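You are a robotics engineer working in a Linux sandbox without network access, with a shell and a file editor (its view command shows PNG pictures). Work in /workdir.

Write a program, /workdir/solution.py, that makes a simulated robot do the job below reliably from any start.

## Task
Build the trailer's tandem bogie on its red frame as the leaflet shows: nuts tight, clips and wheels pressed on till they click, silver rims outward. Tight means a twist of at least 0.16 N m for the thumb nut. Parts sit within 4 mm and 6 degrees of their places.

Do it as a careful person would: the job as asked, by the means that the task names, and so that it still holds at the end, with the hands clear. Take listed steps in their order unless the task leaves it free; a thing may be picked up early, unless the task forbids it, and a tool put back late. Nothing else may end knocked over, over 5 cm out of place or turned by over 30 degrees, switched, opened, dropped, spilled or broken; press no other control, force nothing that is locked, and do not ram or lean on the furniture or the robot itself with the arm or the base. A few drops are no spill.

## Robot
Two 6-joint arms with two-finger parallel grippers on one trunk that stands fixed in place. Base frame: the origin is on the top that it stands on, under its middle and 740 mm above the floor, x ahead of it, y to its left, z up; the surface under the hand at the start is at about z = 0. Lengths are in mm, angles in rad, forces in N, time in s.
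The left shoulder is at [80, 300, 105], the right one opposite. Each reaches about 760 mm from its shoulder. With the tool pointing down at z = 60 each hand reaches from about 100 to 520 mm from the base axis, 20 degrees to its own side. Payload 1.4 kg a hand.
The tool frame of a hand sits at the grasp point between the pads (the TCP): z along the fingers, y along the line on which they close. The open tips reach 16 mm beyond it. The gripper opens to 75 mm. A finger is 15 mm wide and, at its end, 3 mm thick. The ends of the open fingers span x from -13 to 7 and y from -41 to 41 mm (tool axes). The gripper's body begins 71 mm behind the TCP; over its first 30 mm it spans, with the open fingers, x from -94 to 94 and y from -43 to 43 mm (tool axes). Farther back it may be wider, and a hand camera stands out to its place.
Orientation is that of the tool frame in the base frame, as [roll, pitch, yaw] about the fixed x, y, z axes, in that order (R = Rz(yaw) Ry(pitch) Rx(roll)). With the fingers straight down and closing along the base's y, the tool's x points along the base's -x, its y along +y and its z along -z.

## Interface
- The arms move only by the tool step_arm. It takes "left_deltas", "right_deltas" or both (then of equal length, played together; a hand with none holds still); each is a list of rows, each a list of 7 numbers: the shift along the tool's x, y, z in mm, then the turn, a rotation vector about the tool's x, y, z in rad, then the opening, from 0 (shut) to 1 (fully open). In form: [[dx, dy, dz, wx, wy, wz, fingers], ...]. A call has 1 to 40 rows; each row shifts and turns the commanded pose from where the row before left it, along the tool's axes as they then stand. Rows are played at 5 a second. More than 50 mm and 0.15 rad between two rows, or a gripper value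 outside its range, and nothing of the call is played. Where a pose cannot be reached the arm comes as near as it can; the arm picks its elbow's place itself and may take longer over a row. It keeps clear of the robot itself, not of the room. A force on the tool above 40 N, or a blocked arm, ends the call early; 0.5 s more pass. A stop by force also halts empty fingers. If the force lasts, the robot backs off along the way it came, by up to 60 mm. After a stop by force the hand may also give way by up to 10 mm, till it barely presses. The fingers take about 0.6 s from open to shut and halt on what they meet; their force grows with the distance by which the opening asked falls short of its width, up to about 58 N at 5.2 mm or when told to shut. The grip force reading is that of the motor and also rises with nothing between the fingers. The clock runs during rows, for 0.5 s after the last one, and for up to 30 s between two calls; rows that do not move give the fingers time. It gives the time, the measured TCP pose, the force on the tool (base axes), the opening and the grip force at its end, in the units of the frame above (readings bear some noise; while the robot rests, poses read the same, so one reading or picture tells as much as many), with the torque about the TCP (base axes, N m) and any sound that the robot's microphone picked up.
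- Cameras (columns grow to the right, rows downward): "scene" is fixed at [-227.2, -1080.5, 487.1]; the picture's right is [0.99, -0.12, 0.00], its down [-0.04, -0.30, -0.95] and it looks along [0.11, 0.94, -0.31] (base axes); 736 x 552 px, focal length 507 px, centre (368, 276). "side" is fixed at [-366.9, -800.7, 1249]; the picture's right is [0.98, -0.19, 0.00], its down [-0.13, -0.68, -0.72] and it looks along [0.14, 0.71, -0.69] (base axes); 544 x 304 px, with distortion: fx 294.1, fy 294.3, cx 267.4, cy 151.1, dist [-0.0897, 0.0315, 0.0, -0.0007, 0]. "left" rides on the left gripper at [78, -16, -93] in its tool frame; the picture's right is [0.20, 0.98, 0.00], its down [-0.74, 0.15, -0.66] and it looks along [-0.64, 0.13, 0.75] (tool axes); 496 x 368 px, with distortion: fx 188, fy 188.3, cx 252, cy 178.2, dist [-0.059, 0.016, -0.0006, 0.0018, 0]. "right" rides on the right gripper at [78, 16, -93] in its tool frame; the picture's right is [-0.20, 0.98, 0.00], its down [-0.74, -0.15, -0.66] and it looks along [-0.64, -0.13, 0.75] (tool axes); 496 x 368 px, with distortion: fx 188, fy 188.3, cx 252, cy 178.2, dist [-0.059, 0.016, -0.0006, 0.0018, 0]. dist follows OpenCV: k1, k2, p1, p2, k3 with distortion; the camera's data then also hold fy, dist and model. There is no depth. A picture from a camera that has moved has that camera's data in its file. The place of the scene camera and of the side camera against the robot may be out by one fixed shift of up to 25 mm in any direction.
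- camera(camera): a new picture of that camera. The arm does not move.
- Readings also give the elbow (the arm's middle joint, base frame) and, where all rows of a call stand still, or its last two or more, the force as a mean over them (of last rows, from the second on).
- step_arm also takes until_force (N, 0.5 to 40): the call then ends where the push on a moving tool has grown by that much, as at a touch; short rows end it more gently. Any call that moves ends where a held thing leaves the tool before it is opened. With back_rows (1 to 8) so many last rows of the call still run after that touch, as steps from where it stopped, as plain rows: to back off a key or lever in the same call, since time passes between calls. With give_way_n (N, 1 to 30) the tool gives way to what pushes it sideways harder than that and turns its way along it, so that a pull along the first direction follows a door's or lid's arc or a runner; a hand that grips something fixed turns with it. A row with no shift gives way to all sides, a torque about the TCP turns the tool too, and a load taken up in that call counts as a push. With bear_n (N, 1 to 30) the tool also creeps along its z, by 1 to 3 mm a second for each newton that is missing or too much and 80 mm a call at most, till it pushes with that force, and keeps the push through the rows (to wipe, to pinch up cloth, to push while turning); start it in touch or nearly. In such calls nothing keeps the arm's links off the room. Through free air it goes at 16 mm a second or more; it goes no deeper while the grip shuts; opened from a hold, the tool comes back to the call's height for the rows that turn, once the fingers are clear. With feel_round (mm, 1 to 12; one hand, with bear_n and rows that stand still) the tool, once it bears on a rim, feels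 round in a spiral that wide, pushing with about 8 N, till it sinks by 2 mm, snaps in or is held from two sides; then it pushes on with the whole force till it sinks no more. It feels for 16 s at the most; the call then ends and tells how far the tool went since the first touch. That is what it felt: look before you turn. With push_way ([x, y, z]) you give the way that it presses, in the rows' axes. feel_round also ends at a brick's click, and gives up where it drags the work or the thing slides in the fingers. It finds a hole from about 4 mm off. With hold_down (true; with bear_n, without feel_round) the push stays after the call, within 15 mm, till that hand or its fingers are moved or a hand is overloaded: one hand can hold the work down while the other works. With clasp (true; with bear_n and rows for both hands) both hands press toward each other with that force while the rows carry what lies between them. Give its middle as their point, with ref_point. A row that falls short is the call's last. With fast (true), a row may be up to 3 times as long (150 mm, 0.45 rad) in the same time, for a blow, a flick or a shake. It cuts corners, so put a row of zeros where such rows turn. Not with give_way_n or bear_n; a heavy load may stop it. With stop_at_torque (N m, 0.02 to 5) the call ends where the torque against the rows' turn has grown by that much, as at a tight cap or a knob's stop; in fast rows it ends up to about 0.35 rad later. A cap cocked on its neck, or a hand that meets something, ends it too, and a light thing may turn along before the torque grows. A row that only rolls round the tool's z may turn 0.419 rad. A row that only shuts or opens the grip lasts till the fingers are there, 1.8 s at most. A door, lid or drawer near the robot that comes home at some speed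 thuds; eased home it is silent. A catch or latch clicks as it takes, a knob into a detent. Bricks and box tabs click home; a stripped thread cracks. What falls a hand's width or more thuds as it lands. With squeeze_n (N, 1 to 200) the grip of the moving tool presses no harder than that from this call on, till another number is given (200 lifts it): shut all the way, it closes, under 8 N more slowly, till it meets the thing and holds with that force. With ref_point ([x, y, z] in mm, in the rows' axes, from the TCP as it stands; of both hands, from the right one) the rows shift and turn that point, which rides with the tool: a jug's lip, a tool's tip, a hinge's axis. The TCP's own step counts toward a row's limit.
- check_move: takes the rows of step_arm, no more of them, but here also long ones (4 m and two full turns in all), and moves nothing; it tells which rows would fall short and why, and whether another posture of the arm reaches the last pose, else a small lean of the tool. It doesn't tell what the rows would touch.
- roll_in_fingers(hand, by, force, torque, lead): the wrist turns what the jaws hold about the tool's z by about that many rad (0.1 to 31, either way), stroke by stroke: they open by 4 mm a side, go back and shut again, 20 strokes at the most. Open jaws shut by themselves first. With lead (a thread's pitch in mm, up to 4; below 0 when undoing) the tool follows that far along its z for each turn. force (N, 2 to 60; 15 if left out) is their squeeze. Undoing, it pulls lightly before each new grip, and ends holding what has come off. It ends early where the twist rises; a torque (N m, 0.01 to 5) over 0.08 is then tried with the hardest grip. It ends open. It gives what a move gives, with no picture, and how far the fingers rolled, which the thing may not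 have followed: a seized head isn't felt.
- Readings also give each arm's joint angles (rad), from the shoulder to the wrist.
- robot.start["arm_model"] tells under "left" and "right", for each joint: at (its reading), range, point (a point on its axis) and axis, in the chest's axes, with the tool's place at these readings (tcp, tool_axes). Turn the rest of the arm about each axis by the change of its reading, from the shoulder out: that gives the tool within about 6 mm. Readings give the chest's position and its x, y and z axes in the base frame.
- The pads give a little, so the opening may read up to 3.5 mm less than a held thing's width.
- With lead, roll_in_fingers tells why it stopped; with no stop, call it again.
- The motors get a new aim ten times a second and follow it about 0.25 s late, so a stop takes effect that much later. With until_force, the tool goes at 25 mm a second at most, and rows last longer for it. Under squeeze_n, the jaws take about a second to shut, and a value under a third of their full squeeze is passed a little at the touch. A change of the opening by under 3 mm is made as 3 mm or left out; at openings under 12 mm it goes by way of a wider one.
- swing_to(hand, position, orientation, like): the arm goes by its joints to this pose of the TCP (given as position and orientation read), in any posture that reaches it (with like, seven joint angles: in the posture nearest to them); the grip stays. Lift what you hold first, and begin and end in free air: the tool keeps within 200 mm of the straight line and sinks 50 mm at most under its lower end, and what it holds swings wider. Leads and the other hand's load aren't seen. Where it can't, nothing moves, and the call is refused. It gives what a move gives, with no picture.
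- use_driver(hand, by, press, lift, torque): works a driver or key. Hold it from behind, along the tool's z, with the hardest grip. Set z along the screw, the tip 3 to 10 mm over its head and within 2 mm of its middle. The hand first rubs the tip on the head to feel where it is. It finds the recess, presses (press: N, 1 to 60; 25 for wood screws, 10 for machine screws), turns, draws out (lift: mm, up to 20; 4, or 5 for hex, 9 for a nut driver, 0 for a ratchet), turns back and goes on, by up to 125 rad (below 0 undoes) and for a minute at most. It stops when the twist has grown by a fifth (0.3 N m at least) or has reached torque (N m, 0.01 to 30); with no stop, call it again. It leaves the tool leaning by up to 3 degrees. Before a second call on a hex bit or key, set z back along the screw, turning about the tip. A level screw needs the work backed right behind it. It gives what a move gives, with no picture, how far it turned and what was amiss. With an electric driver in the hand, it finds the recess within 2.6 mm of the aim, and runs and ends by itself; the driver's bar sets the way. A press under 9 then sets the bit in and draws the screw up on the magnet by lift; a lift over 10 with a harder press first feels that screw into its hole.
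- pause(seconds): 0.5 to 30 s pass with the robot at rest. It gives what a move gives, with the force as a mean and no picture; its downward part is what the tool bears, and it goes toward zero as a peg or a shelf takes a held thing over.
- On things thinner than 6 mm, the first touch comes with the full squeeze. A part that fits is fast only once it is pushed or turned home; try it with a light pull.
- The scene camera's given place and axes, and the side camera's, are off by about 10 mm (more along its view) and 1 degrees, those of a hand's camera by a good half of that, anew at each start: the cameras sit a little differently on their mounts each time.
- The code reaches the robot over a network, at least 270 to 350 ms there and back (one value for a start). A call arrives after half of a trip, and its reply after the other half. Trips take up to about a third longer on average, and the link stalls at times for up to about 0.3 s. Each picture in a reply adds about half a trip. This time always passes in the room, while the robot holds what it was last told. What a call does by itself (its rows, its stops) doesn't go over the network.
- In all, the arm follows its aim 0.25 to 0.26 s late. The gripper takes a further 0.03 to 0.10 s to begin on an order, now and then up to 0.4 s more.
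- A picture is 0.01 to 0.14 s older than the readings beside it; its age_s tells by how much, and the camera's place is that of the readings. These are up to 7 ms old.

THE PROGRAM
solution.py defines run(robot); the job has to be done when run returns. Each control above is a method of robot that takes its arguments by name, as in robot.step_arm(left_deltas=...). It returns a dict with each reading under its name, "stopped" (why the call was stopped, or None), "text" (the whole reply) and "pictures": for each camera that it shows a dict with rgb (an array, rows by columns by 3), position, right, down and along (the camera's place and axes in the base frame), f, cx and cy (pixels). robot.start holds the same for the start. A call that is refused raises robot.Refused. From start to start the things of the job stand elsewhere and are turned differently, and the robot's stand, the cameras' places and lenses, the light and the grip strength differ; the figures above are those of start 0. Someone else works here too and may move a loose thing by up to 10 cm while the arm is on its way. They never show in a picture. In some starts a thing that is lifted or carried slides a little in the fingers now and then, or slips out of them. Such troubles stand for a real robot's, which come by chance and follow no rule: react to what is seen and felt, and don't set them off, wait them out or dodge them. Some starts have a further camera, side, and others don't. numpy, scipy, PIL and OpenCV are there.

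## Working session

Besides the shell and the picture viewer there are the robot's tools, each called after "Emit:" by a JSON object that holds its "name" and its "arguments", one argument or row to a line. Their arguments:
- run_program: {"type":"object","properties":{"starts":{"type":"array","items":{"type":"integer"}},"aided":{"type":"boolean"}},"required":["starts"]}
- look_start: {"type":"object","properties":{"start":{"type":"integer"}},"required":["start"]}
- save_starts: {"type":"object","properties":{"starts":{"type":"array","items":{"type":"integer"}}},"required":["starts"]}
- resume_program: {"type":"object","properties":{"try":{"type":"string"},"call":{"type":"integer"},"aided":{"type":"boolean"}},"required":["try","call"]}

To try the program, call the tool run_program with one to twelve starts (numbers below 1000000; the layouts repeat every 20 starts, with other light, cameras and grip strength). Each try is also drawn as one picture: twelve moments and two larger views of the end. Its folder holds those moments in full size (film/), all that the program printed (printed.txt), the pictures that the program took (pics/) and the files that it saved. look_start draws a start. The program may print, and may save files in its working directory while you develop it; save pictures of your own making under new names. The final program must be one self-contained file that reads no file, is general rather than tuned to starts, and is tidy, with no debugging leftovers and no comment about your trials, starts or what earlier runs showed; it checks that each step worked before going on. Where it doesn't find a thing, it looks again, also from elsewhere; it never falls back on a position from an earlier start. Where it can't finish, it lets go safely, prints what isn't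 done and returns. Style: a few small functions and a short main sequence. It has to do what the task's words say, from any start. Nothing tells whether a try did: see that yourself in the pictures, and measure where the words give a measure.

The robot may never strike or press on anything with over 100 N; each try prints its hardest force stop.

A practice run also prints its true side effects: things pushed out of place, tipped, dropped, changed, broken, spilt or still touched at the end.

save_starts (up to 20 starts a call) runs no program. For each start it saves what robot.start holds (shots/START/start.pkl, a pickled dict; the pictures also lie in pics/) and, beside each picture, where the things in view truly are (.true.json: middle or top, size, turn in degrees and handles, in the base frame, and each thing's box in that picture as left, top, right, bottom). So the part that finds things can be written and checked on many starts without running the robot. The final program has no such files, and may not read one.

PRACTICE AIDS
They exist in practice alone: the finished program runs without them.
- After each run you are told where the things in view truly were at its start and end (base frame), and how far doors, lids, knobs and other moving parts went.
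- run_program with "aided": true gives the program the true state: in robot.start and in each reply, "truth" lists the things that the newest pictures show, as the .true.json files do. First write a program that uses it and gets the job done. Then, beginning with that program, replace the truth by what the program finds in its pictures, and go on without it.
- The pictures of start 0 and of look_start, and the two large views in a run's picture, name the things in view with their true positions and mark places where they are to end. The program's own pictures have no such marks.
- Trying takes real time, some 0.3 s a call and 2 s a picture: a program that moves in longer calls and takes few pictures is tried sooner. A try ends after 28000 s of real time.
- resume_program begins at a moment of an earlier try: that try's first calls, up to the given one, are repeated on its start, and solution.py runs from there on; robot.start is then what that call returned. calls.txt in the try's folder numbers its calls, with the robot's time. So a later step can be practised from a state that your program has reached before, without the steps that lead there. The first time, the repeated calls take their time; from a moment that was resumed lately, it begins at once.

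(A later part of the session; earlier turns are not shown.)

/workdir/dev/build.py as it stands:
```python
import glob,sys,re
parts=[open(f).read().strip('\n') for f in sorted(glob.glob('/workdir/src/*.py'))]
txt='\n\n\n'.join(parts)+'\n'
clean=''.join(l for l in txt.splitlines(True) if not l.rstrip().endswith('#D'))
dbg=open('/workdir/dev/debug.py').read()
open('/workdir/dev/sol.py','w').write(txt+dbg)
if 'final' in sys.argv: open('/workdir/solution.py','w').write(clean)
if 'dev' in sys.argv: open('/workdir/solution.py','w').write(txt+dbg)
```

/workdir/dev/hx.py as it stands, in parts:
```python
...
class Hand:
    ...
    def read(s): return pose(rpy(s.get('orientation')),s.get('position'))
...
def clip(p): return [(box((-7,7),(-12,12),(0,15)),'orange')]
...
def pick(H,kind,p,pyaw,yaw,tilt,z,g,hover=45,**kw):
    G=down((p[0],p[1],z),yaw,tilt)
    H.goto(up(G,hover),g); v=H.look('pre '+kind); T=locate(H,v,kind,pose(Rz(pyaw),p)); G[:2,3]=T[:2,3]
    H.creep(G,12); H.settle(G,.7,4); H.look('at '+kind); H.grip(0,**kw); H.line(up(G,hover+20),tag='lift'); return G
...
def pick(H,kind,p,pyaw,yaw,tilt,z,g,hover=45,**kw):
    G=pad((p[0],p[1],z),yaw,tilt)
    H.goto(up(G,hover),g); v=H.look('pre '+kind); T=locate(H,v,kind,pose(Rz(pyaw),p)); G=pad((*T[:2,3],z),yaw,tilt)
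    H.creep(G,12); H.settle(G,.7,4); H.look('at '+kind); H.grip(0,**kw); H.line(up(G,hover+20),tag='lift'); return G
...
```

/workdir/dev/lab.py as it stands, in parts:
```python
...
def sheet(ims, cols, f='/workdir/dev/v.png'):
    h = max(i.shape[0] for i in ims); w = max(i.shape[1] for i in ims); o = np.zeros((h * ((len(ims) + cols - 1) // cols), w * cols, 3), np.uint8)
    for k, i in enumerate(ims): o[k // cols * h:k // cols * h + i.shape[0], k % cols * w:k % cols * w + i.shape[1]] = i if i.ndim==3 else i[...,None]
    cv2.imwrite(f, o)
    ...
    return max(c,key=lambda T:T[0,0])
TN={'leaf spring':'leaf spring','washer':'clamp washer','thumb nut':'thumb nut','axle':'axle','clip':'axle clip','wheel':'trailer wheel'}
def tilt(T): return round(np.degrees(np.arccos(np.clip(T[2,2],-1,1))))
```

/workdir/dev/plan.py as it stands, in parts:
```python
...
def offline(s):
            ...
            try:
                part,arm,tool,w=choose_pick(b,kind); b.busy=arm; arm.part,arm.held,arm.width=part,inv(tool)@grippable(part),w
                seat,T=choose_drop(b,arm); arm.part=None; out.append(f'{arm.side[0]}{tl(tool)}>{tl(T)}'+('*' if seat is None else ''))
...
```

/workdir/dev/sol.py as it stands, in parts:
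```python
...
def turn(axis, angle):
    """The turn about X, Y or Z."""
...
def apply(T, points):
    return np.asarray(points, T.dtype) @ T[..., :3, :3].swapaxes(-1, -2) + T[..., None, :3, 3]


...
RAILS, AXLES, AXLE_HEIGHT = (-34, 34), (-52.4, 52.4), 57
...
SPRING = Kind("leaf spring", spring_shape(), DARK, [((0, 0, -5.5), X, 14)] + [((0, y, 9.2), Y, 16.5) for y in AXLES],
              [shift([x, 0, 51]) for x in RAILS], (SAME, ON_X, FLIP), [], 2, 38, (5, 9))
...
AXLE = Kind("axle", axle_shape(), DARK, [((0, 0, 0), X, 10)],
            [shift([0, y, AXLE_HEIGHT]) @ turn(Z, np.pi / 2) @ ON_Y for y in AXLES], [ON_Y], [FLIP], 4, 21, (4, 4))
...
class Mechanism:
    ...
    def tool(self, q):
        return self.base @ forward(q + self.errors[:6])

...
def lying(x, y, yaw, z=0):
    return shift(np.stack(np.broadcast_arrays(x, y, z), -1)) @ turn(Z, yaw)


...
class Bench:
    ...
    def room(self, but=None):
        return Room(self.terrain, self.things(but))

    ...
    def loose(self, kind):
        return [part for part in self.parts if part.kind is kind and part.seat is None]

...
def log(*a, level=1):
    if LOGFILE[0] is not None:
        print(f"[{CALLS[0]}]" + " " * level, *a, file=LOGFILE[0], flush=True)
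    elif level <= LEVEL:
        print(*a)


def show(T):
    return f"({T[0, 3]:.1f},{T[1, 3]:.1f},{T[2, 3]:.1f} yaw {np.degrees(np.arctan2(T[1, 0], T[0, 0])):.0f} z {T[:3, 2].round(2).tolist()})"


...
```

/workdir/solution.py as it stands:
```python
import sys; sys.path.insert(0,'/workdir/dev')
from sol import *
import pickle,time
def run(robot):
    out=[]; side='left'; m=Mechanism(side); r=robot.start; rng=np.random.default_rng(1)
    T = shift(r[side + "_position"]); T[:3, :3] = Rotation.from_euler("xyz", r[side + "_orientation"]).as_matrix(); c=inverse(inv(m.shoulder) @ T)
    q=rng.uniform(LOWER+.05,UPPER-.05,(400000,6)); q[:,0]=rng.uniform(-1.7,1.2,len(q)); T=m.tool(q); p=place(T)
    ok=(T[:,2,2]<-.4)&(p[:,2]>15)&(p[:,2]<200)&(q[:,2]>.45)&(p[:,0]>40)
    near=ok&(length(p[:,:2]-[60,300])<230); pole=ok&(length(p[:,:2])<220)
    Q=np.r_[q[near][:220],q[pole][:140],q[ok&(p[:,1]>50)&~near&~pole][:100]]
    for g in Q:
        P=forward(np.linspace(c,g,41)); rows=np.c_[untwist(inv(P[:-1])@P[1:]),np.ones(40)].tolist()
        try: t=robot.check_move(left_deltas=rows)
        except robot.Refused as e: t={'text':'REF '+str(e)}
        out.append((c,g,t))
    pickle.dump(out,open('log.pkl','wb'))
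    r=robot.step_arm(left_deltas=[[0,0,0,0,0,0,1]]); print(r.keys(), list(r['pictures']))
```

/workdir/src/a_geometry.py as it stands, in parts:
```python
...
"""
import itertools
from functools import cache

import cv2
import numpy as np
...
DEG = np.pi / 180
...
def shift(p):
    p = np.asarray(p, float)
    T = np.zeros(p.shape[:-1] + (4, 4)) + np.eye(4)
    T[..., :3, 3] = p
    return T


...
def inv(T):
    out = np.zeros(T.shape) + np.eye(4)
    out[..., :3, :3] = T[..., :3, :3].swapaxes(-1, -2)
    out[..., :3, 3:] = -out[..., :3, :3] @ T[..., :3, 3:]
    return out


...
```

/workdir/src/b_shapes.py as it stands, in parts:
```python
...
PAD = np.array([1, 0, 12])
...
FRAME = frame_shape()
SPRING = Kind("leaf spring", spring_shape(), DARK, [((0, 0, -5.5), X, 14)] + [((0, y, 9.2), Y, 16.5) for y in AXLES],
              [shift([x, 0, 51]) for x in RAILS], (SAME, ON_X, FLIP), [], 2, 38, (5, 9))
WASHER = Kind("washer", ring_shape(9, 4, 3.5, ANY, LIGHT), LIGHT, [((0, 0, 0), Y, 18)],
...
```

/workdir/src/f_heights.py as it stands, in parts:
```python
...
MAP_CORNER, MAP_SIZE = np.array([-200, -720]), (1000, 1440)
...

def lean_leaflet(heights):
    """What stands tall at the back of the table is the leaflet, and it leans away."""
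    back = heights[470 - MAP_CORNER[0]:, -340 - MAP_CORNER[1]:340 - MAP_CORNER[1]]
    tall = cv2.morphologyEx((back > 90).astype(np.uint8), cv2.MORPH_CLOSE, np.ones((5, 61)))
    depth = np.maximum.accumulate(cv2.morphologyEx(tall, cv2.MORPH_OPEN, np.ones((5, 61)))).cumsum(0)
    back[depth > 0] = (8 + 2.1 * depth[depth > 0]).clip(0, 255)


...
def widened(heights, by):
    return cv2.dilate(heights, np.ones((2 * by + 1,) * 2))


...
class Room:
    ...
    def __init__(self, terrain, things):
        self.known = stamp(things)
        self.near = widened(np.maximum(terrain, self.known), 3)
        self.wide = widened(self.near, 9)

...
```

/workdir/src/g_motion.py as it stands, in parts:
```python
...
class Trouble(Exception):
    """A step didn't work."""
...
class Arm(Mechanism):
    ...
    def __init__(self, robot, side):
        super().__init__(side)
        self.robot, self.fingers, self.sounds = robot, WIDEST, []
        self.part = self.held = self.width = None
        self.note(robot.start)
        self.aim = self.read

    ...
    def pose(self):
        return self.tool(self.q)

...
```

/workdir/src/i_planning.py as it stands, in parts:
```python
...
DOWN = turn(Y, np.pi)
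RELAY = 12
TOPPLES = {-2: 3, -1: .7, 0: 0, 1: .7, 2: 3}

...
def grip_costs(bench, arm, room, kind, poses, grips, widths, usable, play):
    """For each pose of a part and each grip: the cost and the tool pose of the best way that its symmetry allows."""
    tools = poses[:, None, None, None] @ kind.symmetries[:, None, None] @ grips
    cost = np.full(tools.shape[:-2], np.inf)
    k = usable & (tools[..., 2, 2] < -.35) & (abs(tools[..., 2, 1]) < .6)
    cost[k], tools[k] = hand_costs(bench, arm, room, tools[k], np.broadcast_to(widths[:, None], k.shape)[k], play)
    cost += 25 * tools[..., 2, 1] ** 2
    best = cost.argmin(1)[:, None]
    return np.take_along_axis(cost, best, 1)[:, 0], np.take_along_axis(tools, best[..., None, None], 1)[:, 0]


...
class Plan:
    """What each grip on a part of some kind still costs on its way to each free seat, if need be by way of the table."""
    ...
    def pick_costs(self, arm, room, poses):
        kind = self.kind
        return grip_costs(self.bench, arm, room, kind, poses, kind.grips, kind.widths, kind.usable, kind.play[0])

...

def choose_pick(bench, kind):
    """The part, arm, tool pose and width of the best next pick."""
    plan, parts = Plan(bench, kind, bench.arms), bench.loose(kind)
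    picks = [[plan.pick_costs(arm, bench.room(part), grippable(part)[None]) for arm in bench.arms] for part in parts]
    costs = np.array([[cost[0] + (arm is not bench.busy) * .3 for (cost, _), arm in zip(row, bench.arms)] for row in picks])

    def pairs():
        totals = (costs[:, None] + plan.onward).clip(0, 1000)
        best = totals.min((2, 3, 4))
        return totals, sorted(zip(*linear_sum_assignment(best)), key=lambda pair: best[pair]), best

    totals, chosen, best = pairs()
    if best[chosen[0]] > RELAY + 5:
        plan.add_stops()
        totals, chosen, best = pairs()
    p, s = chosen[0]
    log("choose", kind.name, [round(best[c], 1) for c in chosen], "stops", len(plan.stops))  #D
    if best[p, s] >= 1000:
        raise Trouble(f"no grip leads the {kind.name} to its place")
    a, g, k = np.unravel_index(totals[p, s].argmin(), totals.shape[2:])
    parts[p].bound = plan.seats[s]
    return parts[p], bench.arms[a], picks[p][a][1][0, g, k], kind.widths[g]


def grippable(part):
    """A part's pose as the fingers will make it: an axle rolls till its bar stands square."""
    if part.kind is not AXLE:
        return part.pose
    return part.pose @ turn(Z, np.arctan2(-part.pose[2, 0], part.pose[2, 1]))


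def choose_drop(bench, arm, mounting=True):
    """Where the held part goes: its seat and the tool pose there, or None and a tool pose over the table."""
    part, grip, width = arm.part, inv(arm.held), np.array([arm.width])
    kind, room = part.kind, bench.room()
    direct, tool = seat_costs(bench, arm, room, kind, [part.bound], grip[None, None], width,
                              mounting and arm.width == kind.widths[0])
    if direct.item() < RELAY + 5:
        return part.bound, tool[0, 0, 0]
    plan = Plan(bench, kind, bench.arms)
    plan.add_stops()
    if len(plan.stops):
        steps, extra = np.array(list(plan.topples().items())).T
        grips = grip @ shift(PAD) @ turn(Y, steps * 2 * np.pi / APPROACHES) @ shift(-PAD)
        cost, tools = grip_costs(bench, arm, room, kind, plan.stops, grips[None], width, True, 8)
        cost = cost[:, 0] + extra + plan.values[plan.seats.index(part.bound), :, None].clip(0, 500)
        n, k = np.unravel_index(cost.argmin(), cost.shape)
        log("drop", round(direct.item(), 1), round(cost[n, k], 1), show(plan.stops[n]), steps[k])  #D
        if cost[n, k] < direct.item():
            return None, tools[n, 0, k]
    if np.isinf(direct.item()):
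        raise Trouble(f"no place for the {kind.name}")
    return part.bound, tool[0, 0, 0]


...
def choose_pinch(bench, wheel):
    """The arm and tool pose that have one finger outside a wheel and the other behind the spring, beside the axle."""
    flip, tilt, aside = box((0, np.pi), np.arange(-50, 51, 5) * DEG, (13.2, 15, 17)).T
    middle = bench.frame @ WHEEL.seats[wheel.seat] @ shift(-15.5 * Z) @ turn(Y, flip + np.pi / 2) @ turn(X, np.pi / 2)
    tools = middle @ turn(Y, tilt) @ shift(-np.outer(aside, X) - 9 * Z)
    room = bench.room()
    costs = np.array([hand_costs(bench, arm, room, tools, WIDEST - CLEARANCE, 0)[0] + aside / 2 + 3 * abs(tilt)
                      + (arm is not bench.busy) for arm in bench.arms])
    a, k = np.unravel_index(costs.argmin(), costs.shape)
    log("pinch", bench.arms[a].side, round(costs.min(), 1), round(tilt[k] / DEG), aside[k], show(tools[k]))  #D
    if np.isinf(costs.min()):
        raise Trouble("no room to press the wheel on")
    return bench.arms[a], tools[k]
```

View /workdir/dev/v.png

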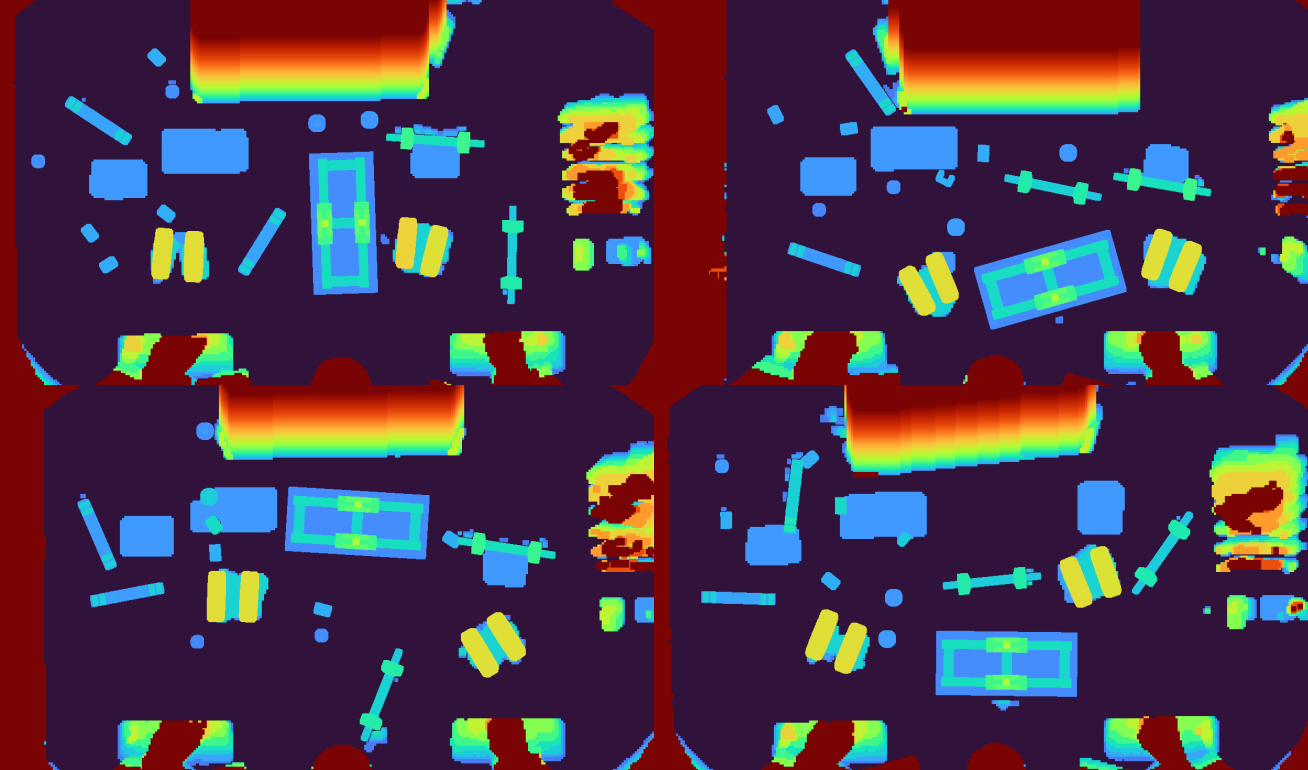

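```bash
cd /workdir; python - <<'E'
def sub(f,a,b):
    s=open(f).read(); assert a in s,(f,a); open(f,'w').write(s.replace(a,b))
sub('src/f_heights.py','''def lean_leaflet(heights):
    """What stands tall at the back of the table is the leaflet, and it leans away."""
''','''def open_up(heights):
    """What shows no wood left of the table is the floor; at the back it is the leaflet, which leans away."""
    bare = (heights[100 - MAP_CORNER[0]:600 - MAP_CORNER[0]] == 0).mean(0) > .5
    heights[:, np.flatnonzero(bare).max(initial=1100) - 12:] = 0
''')
sub('src/h_bench.py','lean_leaflet','open_up'); sub('dev/plan.py','lean_leaflet','open_up')
E
python dev/build.py; cd dev; export OMP_NUM_THREADS=1; python plan.py h0 > o0.txt 2>&1 & python plan.py h1 > o1.txt 2>&1; wait; cat o0.txt o1.txt
```

```text
START 0
  leaf s 0.0s l0>0 | l10>10
  washer 0.1s l0>0 | l30>30
  thumb  0.2s l10>10 stroke l0 210.0 | r20>20 stroke r0 210.0
  axle   0.0s r10>10 | r0>0
  clip   0.1s l10>10 | l0>0 | l40>40 | l10>10
  wheel  0.0s l10>10 | no room to press the wheel on
START 5
  leaf s 0.4s l10>10 | l30>40* | l10>10
  washer 0.1s l0>0 | l20>20
  thumb  0.2s l0>0 stroke l10 210.0 | r30>30 stroke l10 210.0
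  axle   0.0s r20>20 | l20>20
  clip   1.6s l10>10 | l20>20 | l10>10 | l40>30* | l10>10
  wheel  0.0s l10>10 | no room to press the wheel on
START 8
  leaf s 0.9s l0>0* | r10>10 | no grip leads the leaf spring to its place
  washer 0.1s r20>20 | l20>20
  thumb  0.1s l20>20 stroke r20 150.0 | l40>40 stroke r30 127.5
  axle   0.0s r20>20 | r30>30
  clip   0.1s r10>10 | r20>20 | l20>20 | l30>30
  wheel  0.0s r30>10 | no room to press the wheel on
START 14
  leaf s 0.0s l0>0 | l5>10
  washer 0.1s l20>20 | l33>60
  thumb  0.2s l0>0 stroke l10 135.0 | l20>20 stroke l0 210.0
  axle   0.0s l0>0 | r0>0
  clip   2.6s l10>10 | l0>0 | l20>20* | r10>10 | l30>30* | l10>10
  wheel  0.0s r10>10 | no room to press the wheel on
START 18
  leaf s 0.1s l9>10 | no grip leads the leaf spring to its place
  washer 0.1s r0>0 | r10>10
  thumb  0.2s r20>20 stroke r0 210.0 | l20>20 stroke r0 210.0
  axle   0.0s r0>0 | r0>0
  clip   0.1s r10>10 | l10>10 | l10>10 | r20>20
  wheel  0.0s r10>10 | no room to press the wheel on
START 2
  leaf s 0.3s l10>10 | l30>20* | l10>10
  washer 0.1s l10>10 | l10>10
  thumb  0.2s r0>0 stroke r0 210.0 | r10>10 stroke r0 210.0
  axle   0.0s r0>0 | r0>0
  clip   2.7s r20>20 | l10>10 | l10>10 | l10>10* | r40>40* | r20>20
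  wheel  0.0s r10>10 | no room to press the wheel on
START 6
  leaf s 0.3s l16>10 | no grip leads the leaf spring to its place
  washer 0.1s l10>10 | l30>30
  thumb  0.2s l10>10 stroke r0 210.0 | r0>0 stroke r0 210.0
  axle   0.0s r0>0 | r0>0
  clip   0.1s r0>0 | r20>20 | l10>10 | r10>10
  wheel  0.0s r10>10 | no room to press the wheel on
START 11
  leaf s 0.6s no grip leads the leaf spring to its place
  washer 0.1s r20>20 | l30>30
  thumb  0.2s l20>20 stroke r20 120.0 | l30>30 stroke l30 82.5
  axle   0.1s l20>20 | no grip leads the axle to its place
  clip   3.0s l20>20 | l30>30 | l0>0* | l30>30 | l40>40* | r30>30
  wheel  0.0s r40>20 | no room to press the wheel on
START 15
  leaf s 0.4s l10>10 | l30>30* | r10>10
  washer 0.1s r0>0 | l20>20
  thumb  0.2s l20>20 stroke r10 210.0 | l40>50 stroke r10 210.0
  axle   0.0s r10>10 | r20>20
  clip   2.8s l10>10 | l20>20 | l0>0* | r20>20 | r30>30* | r10>10
  wheel  0.0s r10>10 | no room to press the wheel on
```

```bash
cd /workdir; python - <<'E'
def sub(f,a,b):
    s=open(f).read(); assert a in s,(f,a); open(f,'w').write(s.replace(a,b))
sub('src/i_planning.py',"@ turn(Y, flip + np.pi / 2) @ turn(X, np.pi / 2)","@ turn(X, np.pi / 2) @ turn(Z, flip)")
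E
python dev/build.py; cd dev; cat > t.py <<'E'
from plan import *
def row(c): return ' '.join('  .' if np.isinf(x) else f'{min(x,99):3.0f}' for x in c)
for s,kind in ((8,SPRING),(18,SPRING),(6,SPRING),(11,SPRING),(11,AXLE)):
    b=offline(s); P=Plan(b,kind,b.arms); print('START',s,show(b.frame))
    for k in range(2):
        for a in range(2):
            c=P.onward[k,a,0]
            if np.isfinite(c).any(): print(' seat',k,b.arms[a].side[0],row(c[:]) if kind is AXLE else row(c[10:27]))
    for p in b.loose(kind):
        print(' ',show(p.pose))
        for a in b.arms:
            c=P.pick_costs(a,b.room(p),grippable(p)[None])[0][0]
            for g in range(0,len(c),2):
                if np.isfinite(c[g]).any(): print('   pick',a.side[0],g,row(c[g]) if kind is AXLE else row(c[g,10:27]))
E
OMP_NUM_THREADS=1 python t.py
```

```text
START 8 (449.5,-28.9,0.0 yaw -4 z [0.0, 0.0, 1.0])
 seat 0 r   .   .   .   .   .   .   .  13   .   .   .   .   .   .   .   .   .
  (319.4,389.2,10.3 yaw -169 z [-0.0, -0.0, 1.0])
   pick l 0   .   .   .   .   .   4   1   0   0   0   1   2   3   .   .   .   .
   pick l 2   .   .   .   .   1   1   0   0   0   0   2   .   .   .   .   .   .
   pick l 4   .   .   .   .   1   1   0   0   0   0   3   .   .   .   .   .   .
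  (428.8,443.8,10.0 yaw 113 z [-0.0, -0.0, 1.0])
   pick l 0   .   .   .   .   .   2   1   1   0   .   .   .   .   .   .   .   .
   pick l 2   .   .   .   .   2   1   0   0   0   0   0   1   2   .   .   .   .
   pick l 4   .   .   .   .   3   1   0   0   0   0   0   1   1   .   .   .   .
START 18 (266.6,-108.0,0.0 yaw 107 z [0.0, 0.0, 1.0])
 seat 0 r   .   .   .   .   .   .   .  11   2   4   .   .   .   .   .   .   .
 seat 1 l   .   .   .   .   .   .   .  12  12   .   .   .   .   .   .   .   .
 seat 1 r   .   .   .   .   .   .   .  11  11   5   .   .   .   .   .   .   .
  (217.7,246.1,11.8 yaw 52 z [0.0, 0.0, 1.0])
   pick l 0   .   .   .   .  78  70  53   6   .   .   .   .   .   .   .   .   .
   pick l 2   .   .   .   .   .   .   .   6   0   0   0  19  32   .   .   .   .
   pick l 4   .   .   .   .  24  16   1   8   6   4   2   1   2   .   .   .   .
   pick r 4   .   .   .  18  12   .   .   .   .   .   .   .   .   .   .   .   .
  (357.7,352.2,24.6 yaw -26 z [0.12, 0.3, 0.95])
   pick l 0   .   .   1   1   0   0   0   0   0   2   4   1   1   1   1   .   .
   pick l 2   .   .   .   5   4   4   3   3   3   6   .   .   .   .   .   .   .
   pick l 4   .   .   .   .   6   4   3   3   4   .   .   .   .   .   .   .   .
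START 6 (242.9,-80.7,0.0 yaw 120 z [0.0, 0.0, 1.0])
 seat 0 r   .   .   .   .   .   .   .  11  11  14   .   .   .   .   .   .   .
 seat 1 l   .   .   .   .   .   .   .  11  11  11   .   .   .   .   .   .   .
 seat 1 r   .   .   .   .   .   .   .  11  11   .   .   .   .   .   .   .   .
  (463.9,100.1,19.2 yaw -47 z [-0.37, -0.01, 0.93])
   pick l 0   .   .   .   .   .   7   3   2   2   2   2   4  10   .   .   .   .
   pick l 2   .   .   .   .   .   .   .   .   2   2   .   .   .   .   .   .   .
   pick l 4   .   .   .   .   .   4   3   3   2   2   .   .   .   .   .   .   .
   pick r 0   .   .   .   .   .   .   3   .   .   .   .   .   .   .   .   .   .
   pick r 2   .   .   .   .   .   .   .   .   2   2   2   2   2   4   .   .   .
   pick r 4   .   .   .   3   2   2   2   2   2   .   .   .   .   .   .   .   .
  (639.4,335.1,14.6 yaw 83 z [0.11, -0.77, 0.62])
START 11 (474.5,-0.1,0.0 yaw -178 z [0.0, 0.0, 1.0])
  (530.5,389.5,10.4 yaw -150 z [0.0, 0.0, 1.0])
   pick l 0   .   .   .   .   2   2   2   3   2   1   1   2   4   .   .   .   .
   pick l 2   .   .   .   .   2   1   0   .   .   .   .   .   .   .   .   .   .
   pick l 4   .   .   .   .   2   1   0   1   .   .   .   .   .   .   .   .   .
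  (431.9,301.9,8.1 yaw 71 z [-0.89, -0.46, 0.0])
   pick l 2   .   .   .   .   .   .   .   .   .   .   .   .   .   .  13   .   .
   pick l 4   .   .   .   .   .   .   .   .   .   .   .   .   .   1   1   .   .
START 11 (474.5,-0.1,0.0 yaw -178 z [0.0, 0.0, 1.0])
 seat 0 l   .   .   .   7   3   2   1   1   .   .   .   .   .   .   .   .   .   .   .   .   .   7   3   2   1   1   .   .   .   .   .   .   .   .   .   .
 seat 0 r   .   .   .   7   3   2   2   .   .   .   .   .   .   .   .   .   .   .   .   .   .   7   3   2   2   .   .   .   .   .   .   .   .   .   .   .
 seat 1 l   .   .   .   4   3   2   .   .   .   .   .   .   .   .   .   .   .   .   .   .   .   4   3   2   .   .   .   .   .   .   .   .   .   .   .   .
 seat 1 r   .   .   .   4   3   2   1   1   .   .   .   .   .   .   .   .   .   .   .   .   .   4   3   2   1   1   .   .   .   .   .   .   .   .   .   .
  (261.0,-37.7,16.4 yaw -33 z [-0.54, -0.84, 0.0])
   pick l 0   .   .   .   .   .   1   1   0   0   0   0   0   .   .   .   .   .   .   .   .   .   .   .   1   1   0   0   0   0   0   .   .   .   .   .   .
   pick r 0   .   .   .   .   .   .   .   .   6   0   1   .   .   .   .   .   .   .   .   .   .   .   .   .   .   .   6   0   1   .   .   .   .   .   .   .
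  (576.2,-286.9,16.0 yaw -173 z [-0.13, 0.99, 0.0])
```

```bash
cd /workdir; python - <<'E'
def sub(f,a,b):
    s=open(f).read(); assert a in s,(f,a); open(f,'w').write(s.replace(a,b))
sub('src/b_shapes.py',"((0, 0, -5.5), X, 14)","((0, 0, -3), X, 14)")
sub('src/b_shapes.py',"[], 2, 38, (5, 9))","[], 2, 38, (3, 9.5))")
sub('src/f_heights.py',"self.known), 3)","self.known), 2)")
sub('src/f_heights.py',"widened(self.near, 9)","widened(self.near, 10)")
s=open('src/i_planning.py').read(); i=s.index('def choose_pick'); j=s.index('def choose_drop')
s=s[:i]+'''def choose_pick(bench, kind):
    """The part, arm, tool pose and grip of the best next pick."""
    plan, parts = Plan(bench, kind, bench.arms), bench.loose(kind)
    picks = [[plan.pick_costs(arm, bench.room(part), part.pose[None]) for arm in bench.arms] for part in parts]
    costs = np.array([[cost[0] + (arm is not bench.busy) * .3 for (cost, _), arm in zip(row, bench.arms)] for row in picks])
    for widen in (plan.add_stops, None):
        totals = (costs[:, None] + plan.onward).clip(0, HOPELESS)
        best = totals.min((2, 3, 4))
        p, s = min(zip(*linear_sum_assignment(best)), key=lambda pair: best[pair])
        if best[p, s] < RELAY + 5 or not widen:
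            break
        widen()
    log("choose", kind.name, best.round(1).tolist(), "stops", len(plan.stops))  #D
    parts[p].bound = plan.seats[s]
    if best[p, s] == HOPELESS:
        return parts[p], *choose_slanted_pick(bench, parts[p])
    a, g, k = np.unravel_index(totals[p, s].argmin(), totals.shape[2:])
    return parts[p], bench.arms[a], picks[p][a][1][0, g, k], Grip(kind.widths[g], g < 2, 0)


def choose_slanted_pick(bench, part):
    """For a part that offers no proper grip, one aslant that will do to lay it down elsewhere."""
    kind, room, options = part.kind, bench.room(part), []
    for arm, slant in itertools.product(bench.arms, np.array([-45, -30, -15, 15, 30, 45]) * DEG):
        grips = kind.grips @ shift(PAD) @ turn(X, slant) @ shift(-PAD)
        cost, tools = grip_costs(bench, arm, room, kind, part.pose[None], grips, kind.widths + 5, kind.usable, 5)
        k = np.unravel_index(cost.argmin(), cost.shape)
        options.append((cost[k] + 5 * abs(slant) + k[1] // 2 * 2, arm, tools[k], Grip(kind.widths[k[1]] + 5, False, slant)))
    cost, *best = min(options, key=lambda option: option[0])
    log("slanted", round(cost, 1), best[2])  #D
    if cost > 60:
        raise Trouble(f"no grip on the {kind.name}")
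    return best


'''+s[j:]
s=s.replace("RELAY = 12\n",'RELAY, HOPELESS = 12, 60\nGrip = namedtuple("Grip", "width mounts slant")\n')
s=s.replace("part, grip, width = arm.part, inv(arm.held), np.array([arm.width])","part, grip, width = arm.part, inv(arm.held), np.array([arm.grasp.width])")
s=s.replace("""grip[None, None], width,
                              mounting and arm.width == kind.widths[0])""","grip[None, None], width, arm.grasp.mounts)")
s=s.replace("def choose_drop(bench, arm, mounting=True)","def choose_drop(bench, arm)").replace(".clip(0, 500)",".clip(0, HOPELESS)")
s=s.replace("(abs(tools[..., 2, 1]) < .6)","(abs(tools[..., 2, 1]) < .72)")
open('src/i_planning.py','w').write(s)
sub('src/a_geometry.py',"import itertools\n","import itertools\nfrom collections import namedtuple\nfrom copy import copy\n")
sub('src/g_motion.py',"self.part = self.held = self.width = None","self.part = self.held = self.grasp = None")
sub('dev/plan.py',"arm.part,arm.held,arm.width=part,inv(tool)@grippable(part),w","arm.part,arm.held,arm.grasp=part,inv(tool@shift(PAD)@turn(X,-w.slant)@shift(-PAD))@part.pose,w")
E
python dev/build.py; cd dev; export OMP_NUM_THREADS=1; python plan.py h0 > o0.txt 2>&1 & python plan.py h1 > o1.txt 2>&1; wait; cat o0.txt o1.txt | grep -v -e washer -e thumb
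```

```text
START 0
  leaf s 0.0s l10>10 | l10>10
  axle   0.0s r10>10 | r0>0
  clip   0.1s l10>10 | l10>10 | l40>40 | l10>10
  wheel  0.1s l10>10 pinch l5 | r10>10 pinch r10 | l0>20 pinch l10 | r10>10 pinch r0
START 5
  leaf s 0.4s l10>10 | l30>40* | l10>10
  axle   0.0s r20>20 | l20>20
  clip   1.6s l10>10 | r20>20 | l10>10 | l40>30* | l20>20
  wheel  0.1s l10>10 pinch l10 | l10>10 pinch l10 | r0>20 pinch r10 | r0>20 pinch l20
START 8
  leaf s 0.0s l20>20 | l20>20
  axle   0.0s r20>20 | r30>30
  clip   0.1s r10>10 | l20>20 | r20>20 | l30>30
  wheel  0.6s r30>10 pinch r10 | r10>50 pinch r35 | r60>20 pinch l20 | l0>0* | l10>50 pinch l50
START 14
  leaf s 0.0s l0>0 | l5>10
  axle   0.0s l0>0 | r0>0
  clip   2.8s l10>10 | l0>0 | l30>30* | l10>10 | l20>20* | r20>20
  wheel  0.9s r10>10 pinch r0 | r10>10 pinch r10 | l0>0* | r30>10 pinch r0 | l0>0* | l0>20 pinch l0
START 18
  leaf s 1.2s l19>0 | l18>10* | l15>0* | l15>0* | l15>0* | l15>0* | l15>0* | l15>0* | l15>0* | l15>0*
  axle   0.0s r0>0 | r0>0
  clip   0.1s r0>0 | l10>10 | l10>10 | r20>20
  wheel  0.1s r10>10 pinch r0 | r10>10 pinch r5 | r20>0 pinch r0 | l0>20 pinch l5
START 2
  leaf s 0.4s l10>10 | l30>20* | l10>10
  axle   0.0s r0>0 | r0>0
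  clip   2.9s l0>0 | l10>10 | r10>10 | l10>10* | r40>40* | r10>10
  wheel  0.1s r10>10 pinch r5 | r0>20 pinch r0 | l0>20 pinch l20 | r30>30 pinch r20
START 6
  leaf s 0.5s l22>0 | l33>40* | r0>0
  axle   0.0s r0>0 | r0>0
  clip   0.1s r0>0 | r10>10 | l10>10 | r20>20
  wheel  0.1s r10>10 pinch r5 | r11>10 pinch r0 | l10>10 pinch l0 | l0>0 pinch l0
START 11
  leaf s 1.1s l30>30 | l40>30* | l40>40
  axle   0.3s l20>20 | r15>0* | r20>20
  clip   3.1s l20>20 | l30>30 | l0>0* | r20>20 | l40>40* | r30>30
  wheel  3.1s r10>30 pinch r30 | r20>20 pinch r20 | l20>60 pinch l50 | l18>10* | l15>20* | l15>20* | l15>20* | l15>20* | l15>20* | l15>20*
START 15
  leaf s 0.0s l20>20 | l30>30
  axle   0.0s r10>10 | r20>20
  clip   2.9s l10>10 | l20>20 | l0>0* | r10>10 | r30>30* | r10>10
  wheel  0.1s r10>10 pinch r5 | r10>10 pinch r10 | r20>20 pinch r10 | r20>20 pinch r15
```

```bash
cd /workdir/dev; cat > t.py <<'E'
from lab import *
import json
ims=[]; names=set()
for s in range(20):
    D={}
    for f in glob.glob(f'/workdir/shots/{s}/pics/*.true.json'):
        t=json.load(open(f)); t=t if isinstance(t,list) else t.get('things',t)
        for x in t: D[(x['name'],tuple(np.round(x['centre'])))]=x
    im=np.full((560,640,3),255,np.uint8); px=lambda P:np.c_[320-P[:,1]*.8,540-P[:,0]*.8].astype(np.int32)
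    def rect(T,a,b,c,th=1): cv2.polylines(im,[px(apply(T,[[-a,-b,0],[a,-b,0],[a,b,0],[-a,b,0]]))],True,c,th)
    for x in D.values():
        names.add(x['name']); T=lying(*x['centre'][:2],x.get('yaw',0)*DEG); sz=x['size']
        if 'frame' in x['name']:
            rect(T,55,125,(0,0,255),2)
            for a in (-1,1):
                for y in AXLES: rect(T@shift([a*89,y,0]),30,43,(255,0,255))
            cv2.putText(im,f"{s}: {x['centre'][0]:.0f},{x['centre'][1]:.0f}",(5,30),0,1,(0,0,0),2)
        else: rect(T,sz[0]/2,sz[1]/2,(0,0,0) if 'trailer wheel' in x['name'] else (0,140,0) if any(k in x['name'] for k in('rest','cradle','board')) else (200,150,150),2)
    ims.append(cv2.resize(im[60:],None,fx=.55,fy=.55,interpolation=cv2.INTER_AREA))
sheet(ims,5); print(names)
E
python t.py
```

```text
{'trailer wheel', 'wheel cradle', 'clamp washer', 'model fire extinguisher', 'bogie frame', 'thumb nut', 'axle clip', 'peg board', 'leaf spring', 'axle rest', 'axle', 'spring rest'}
```

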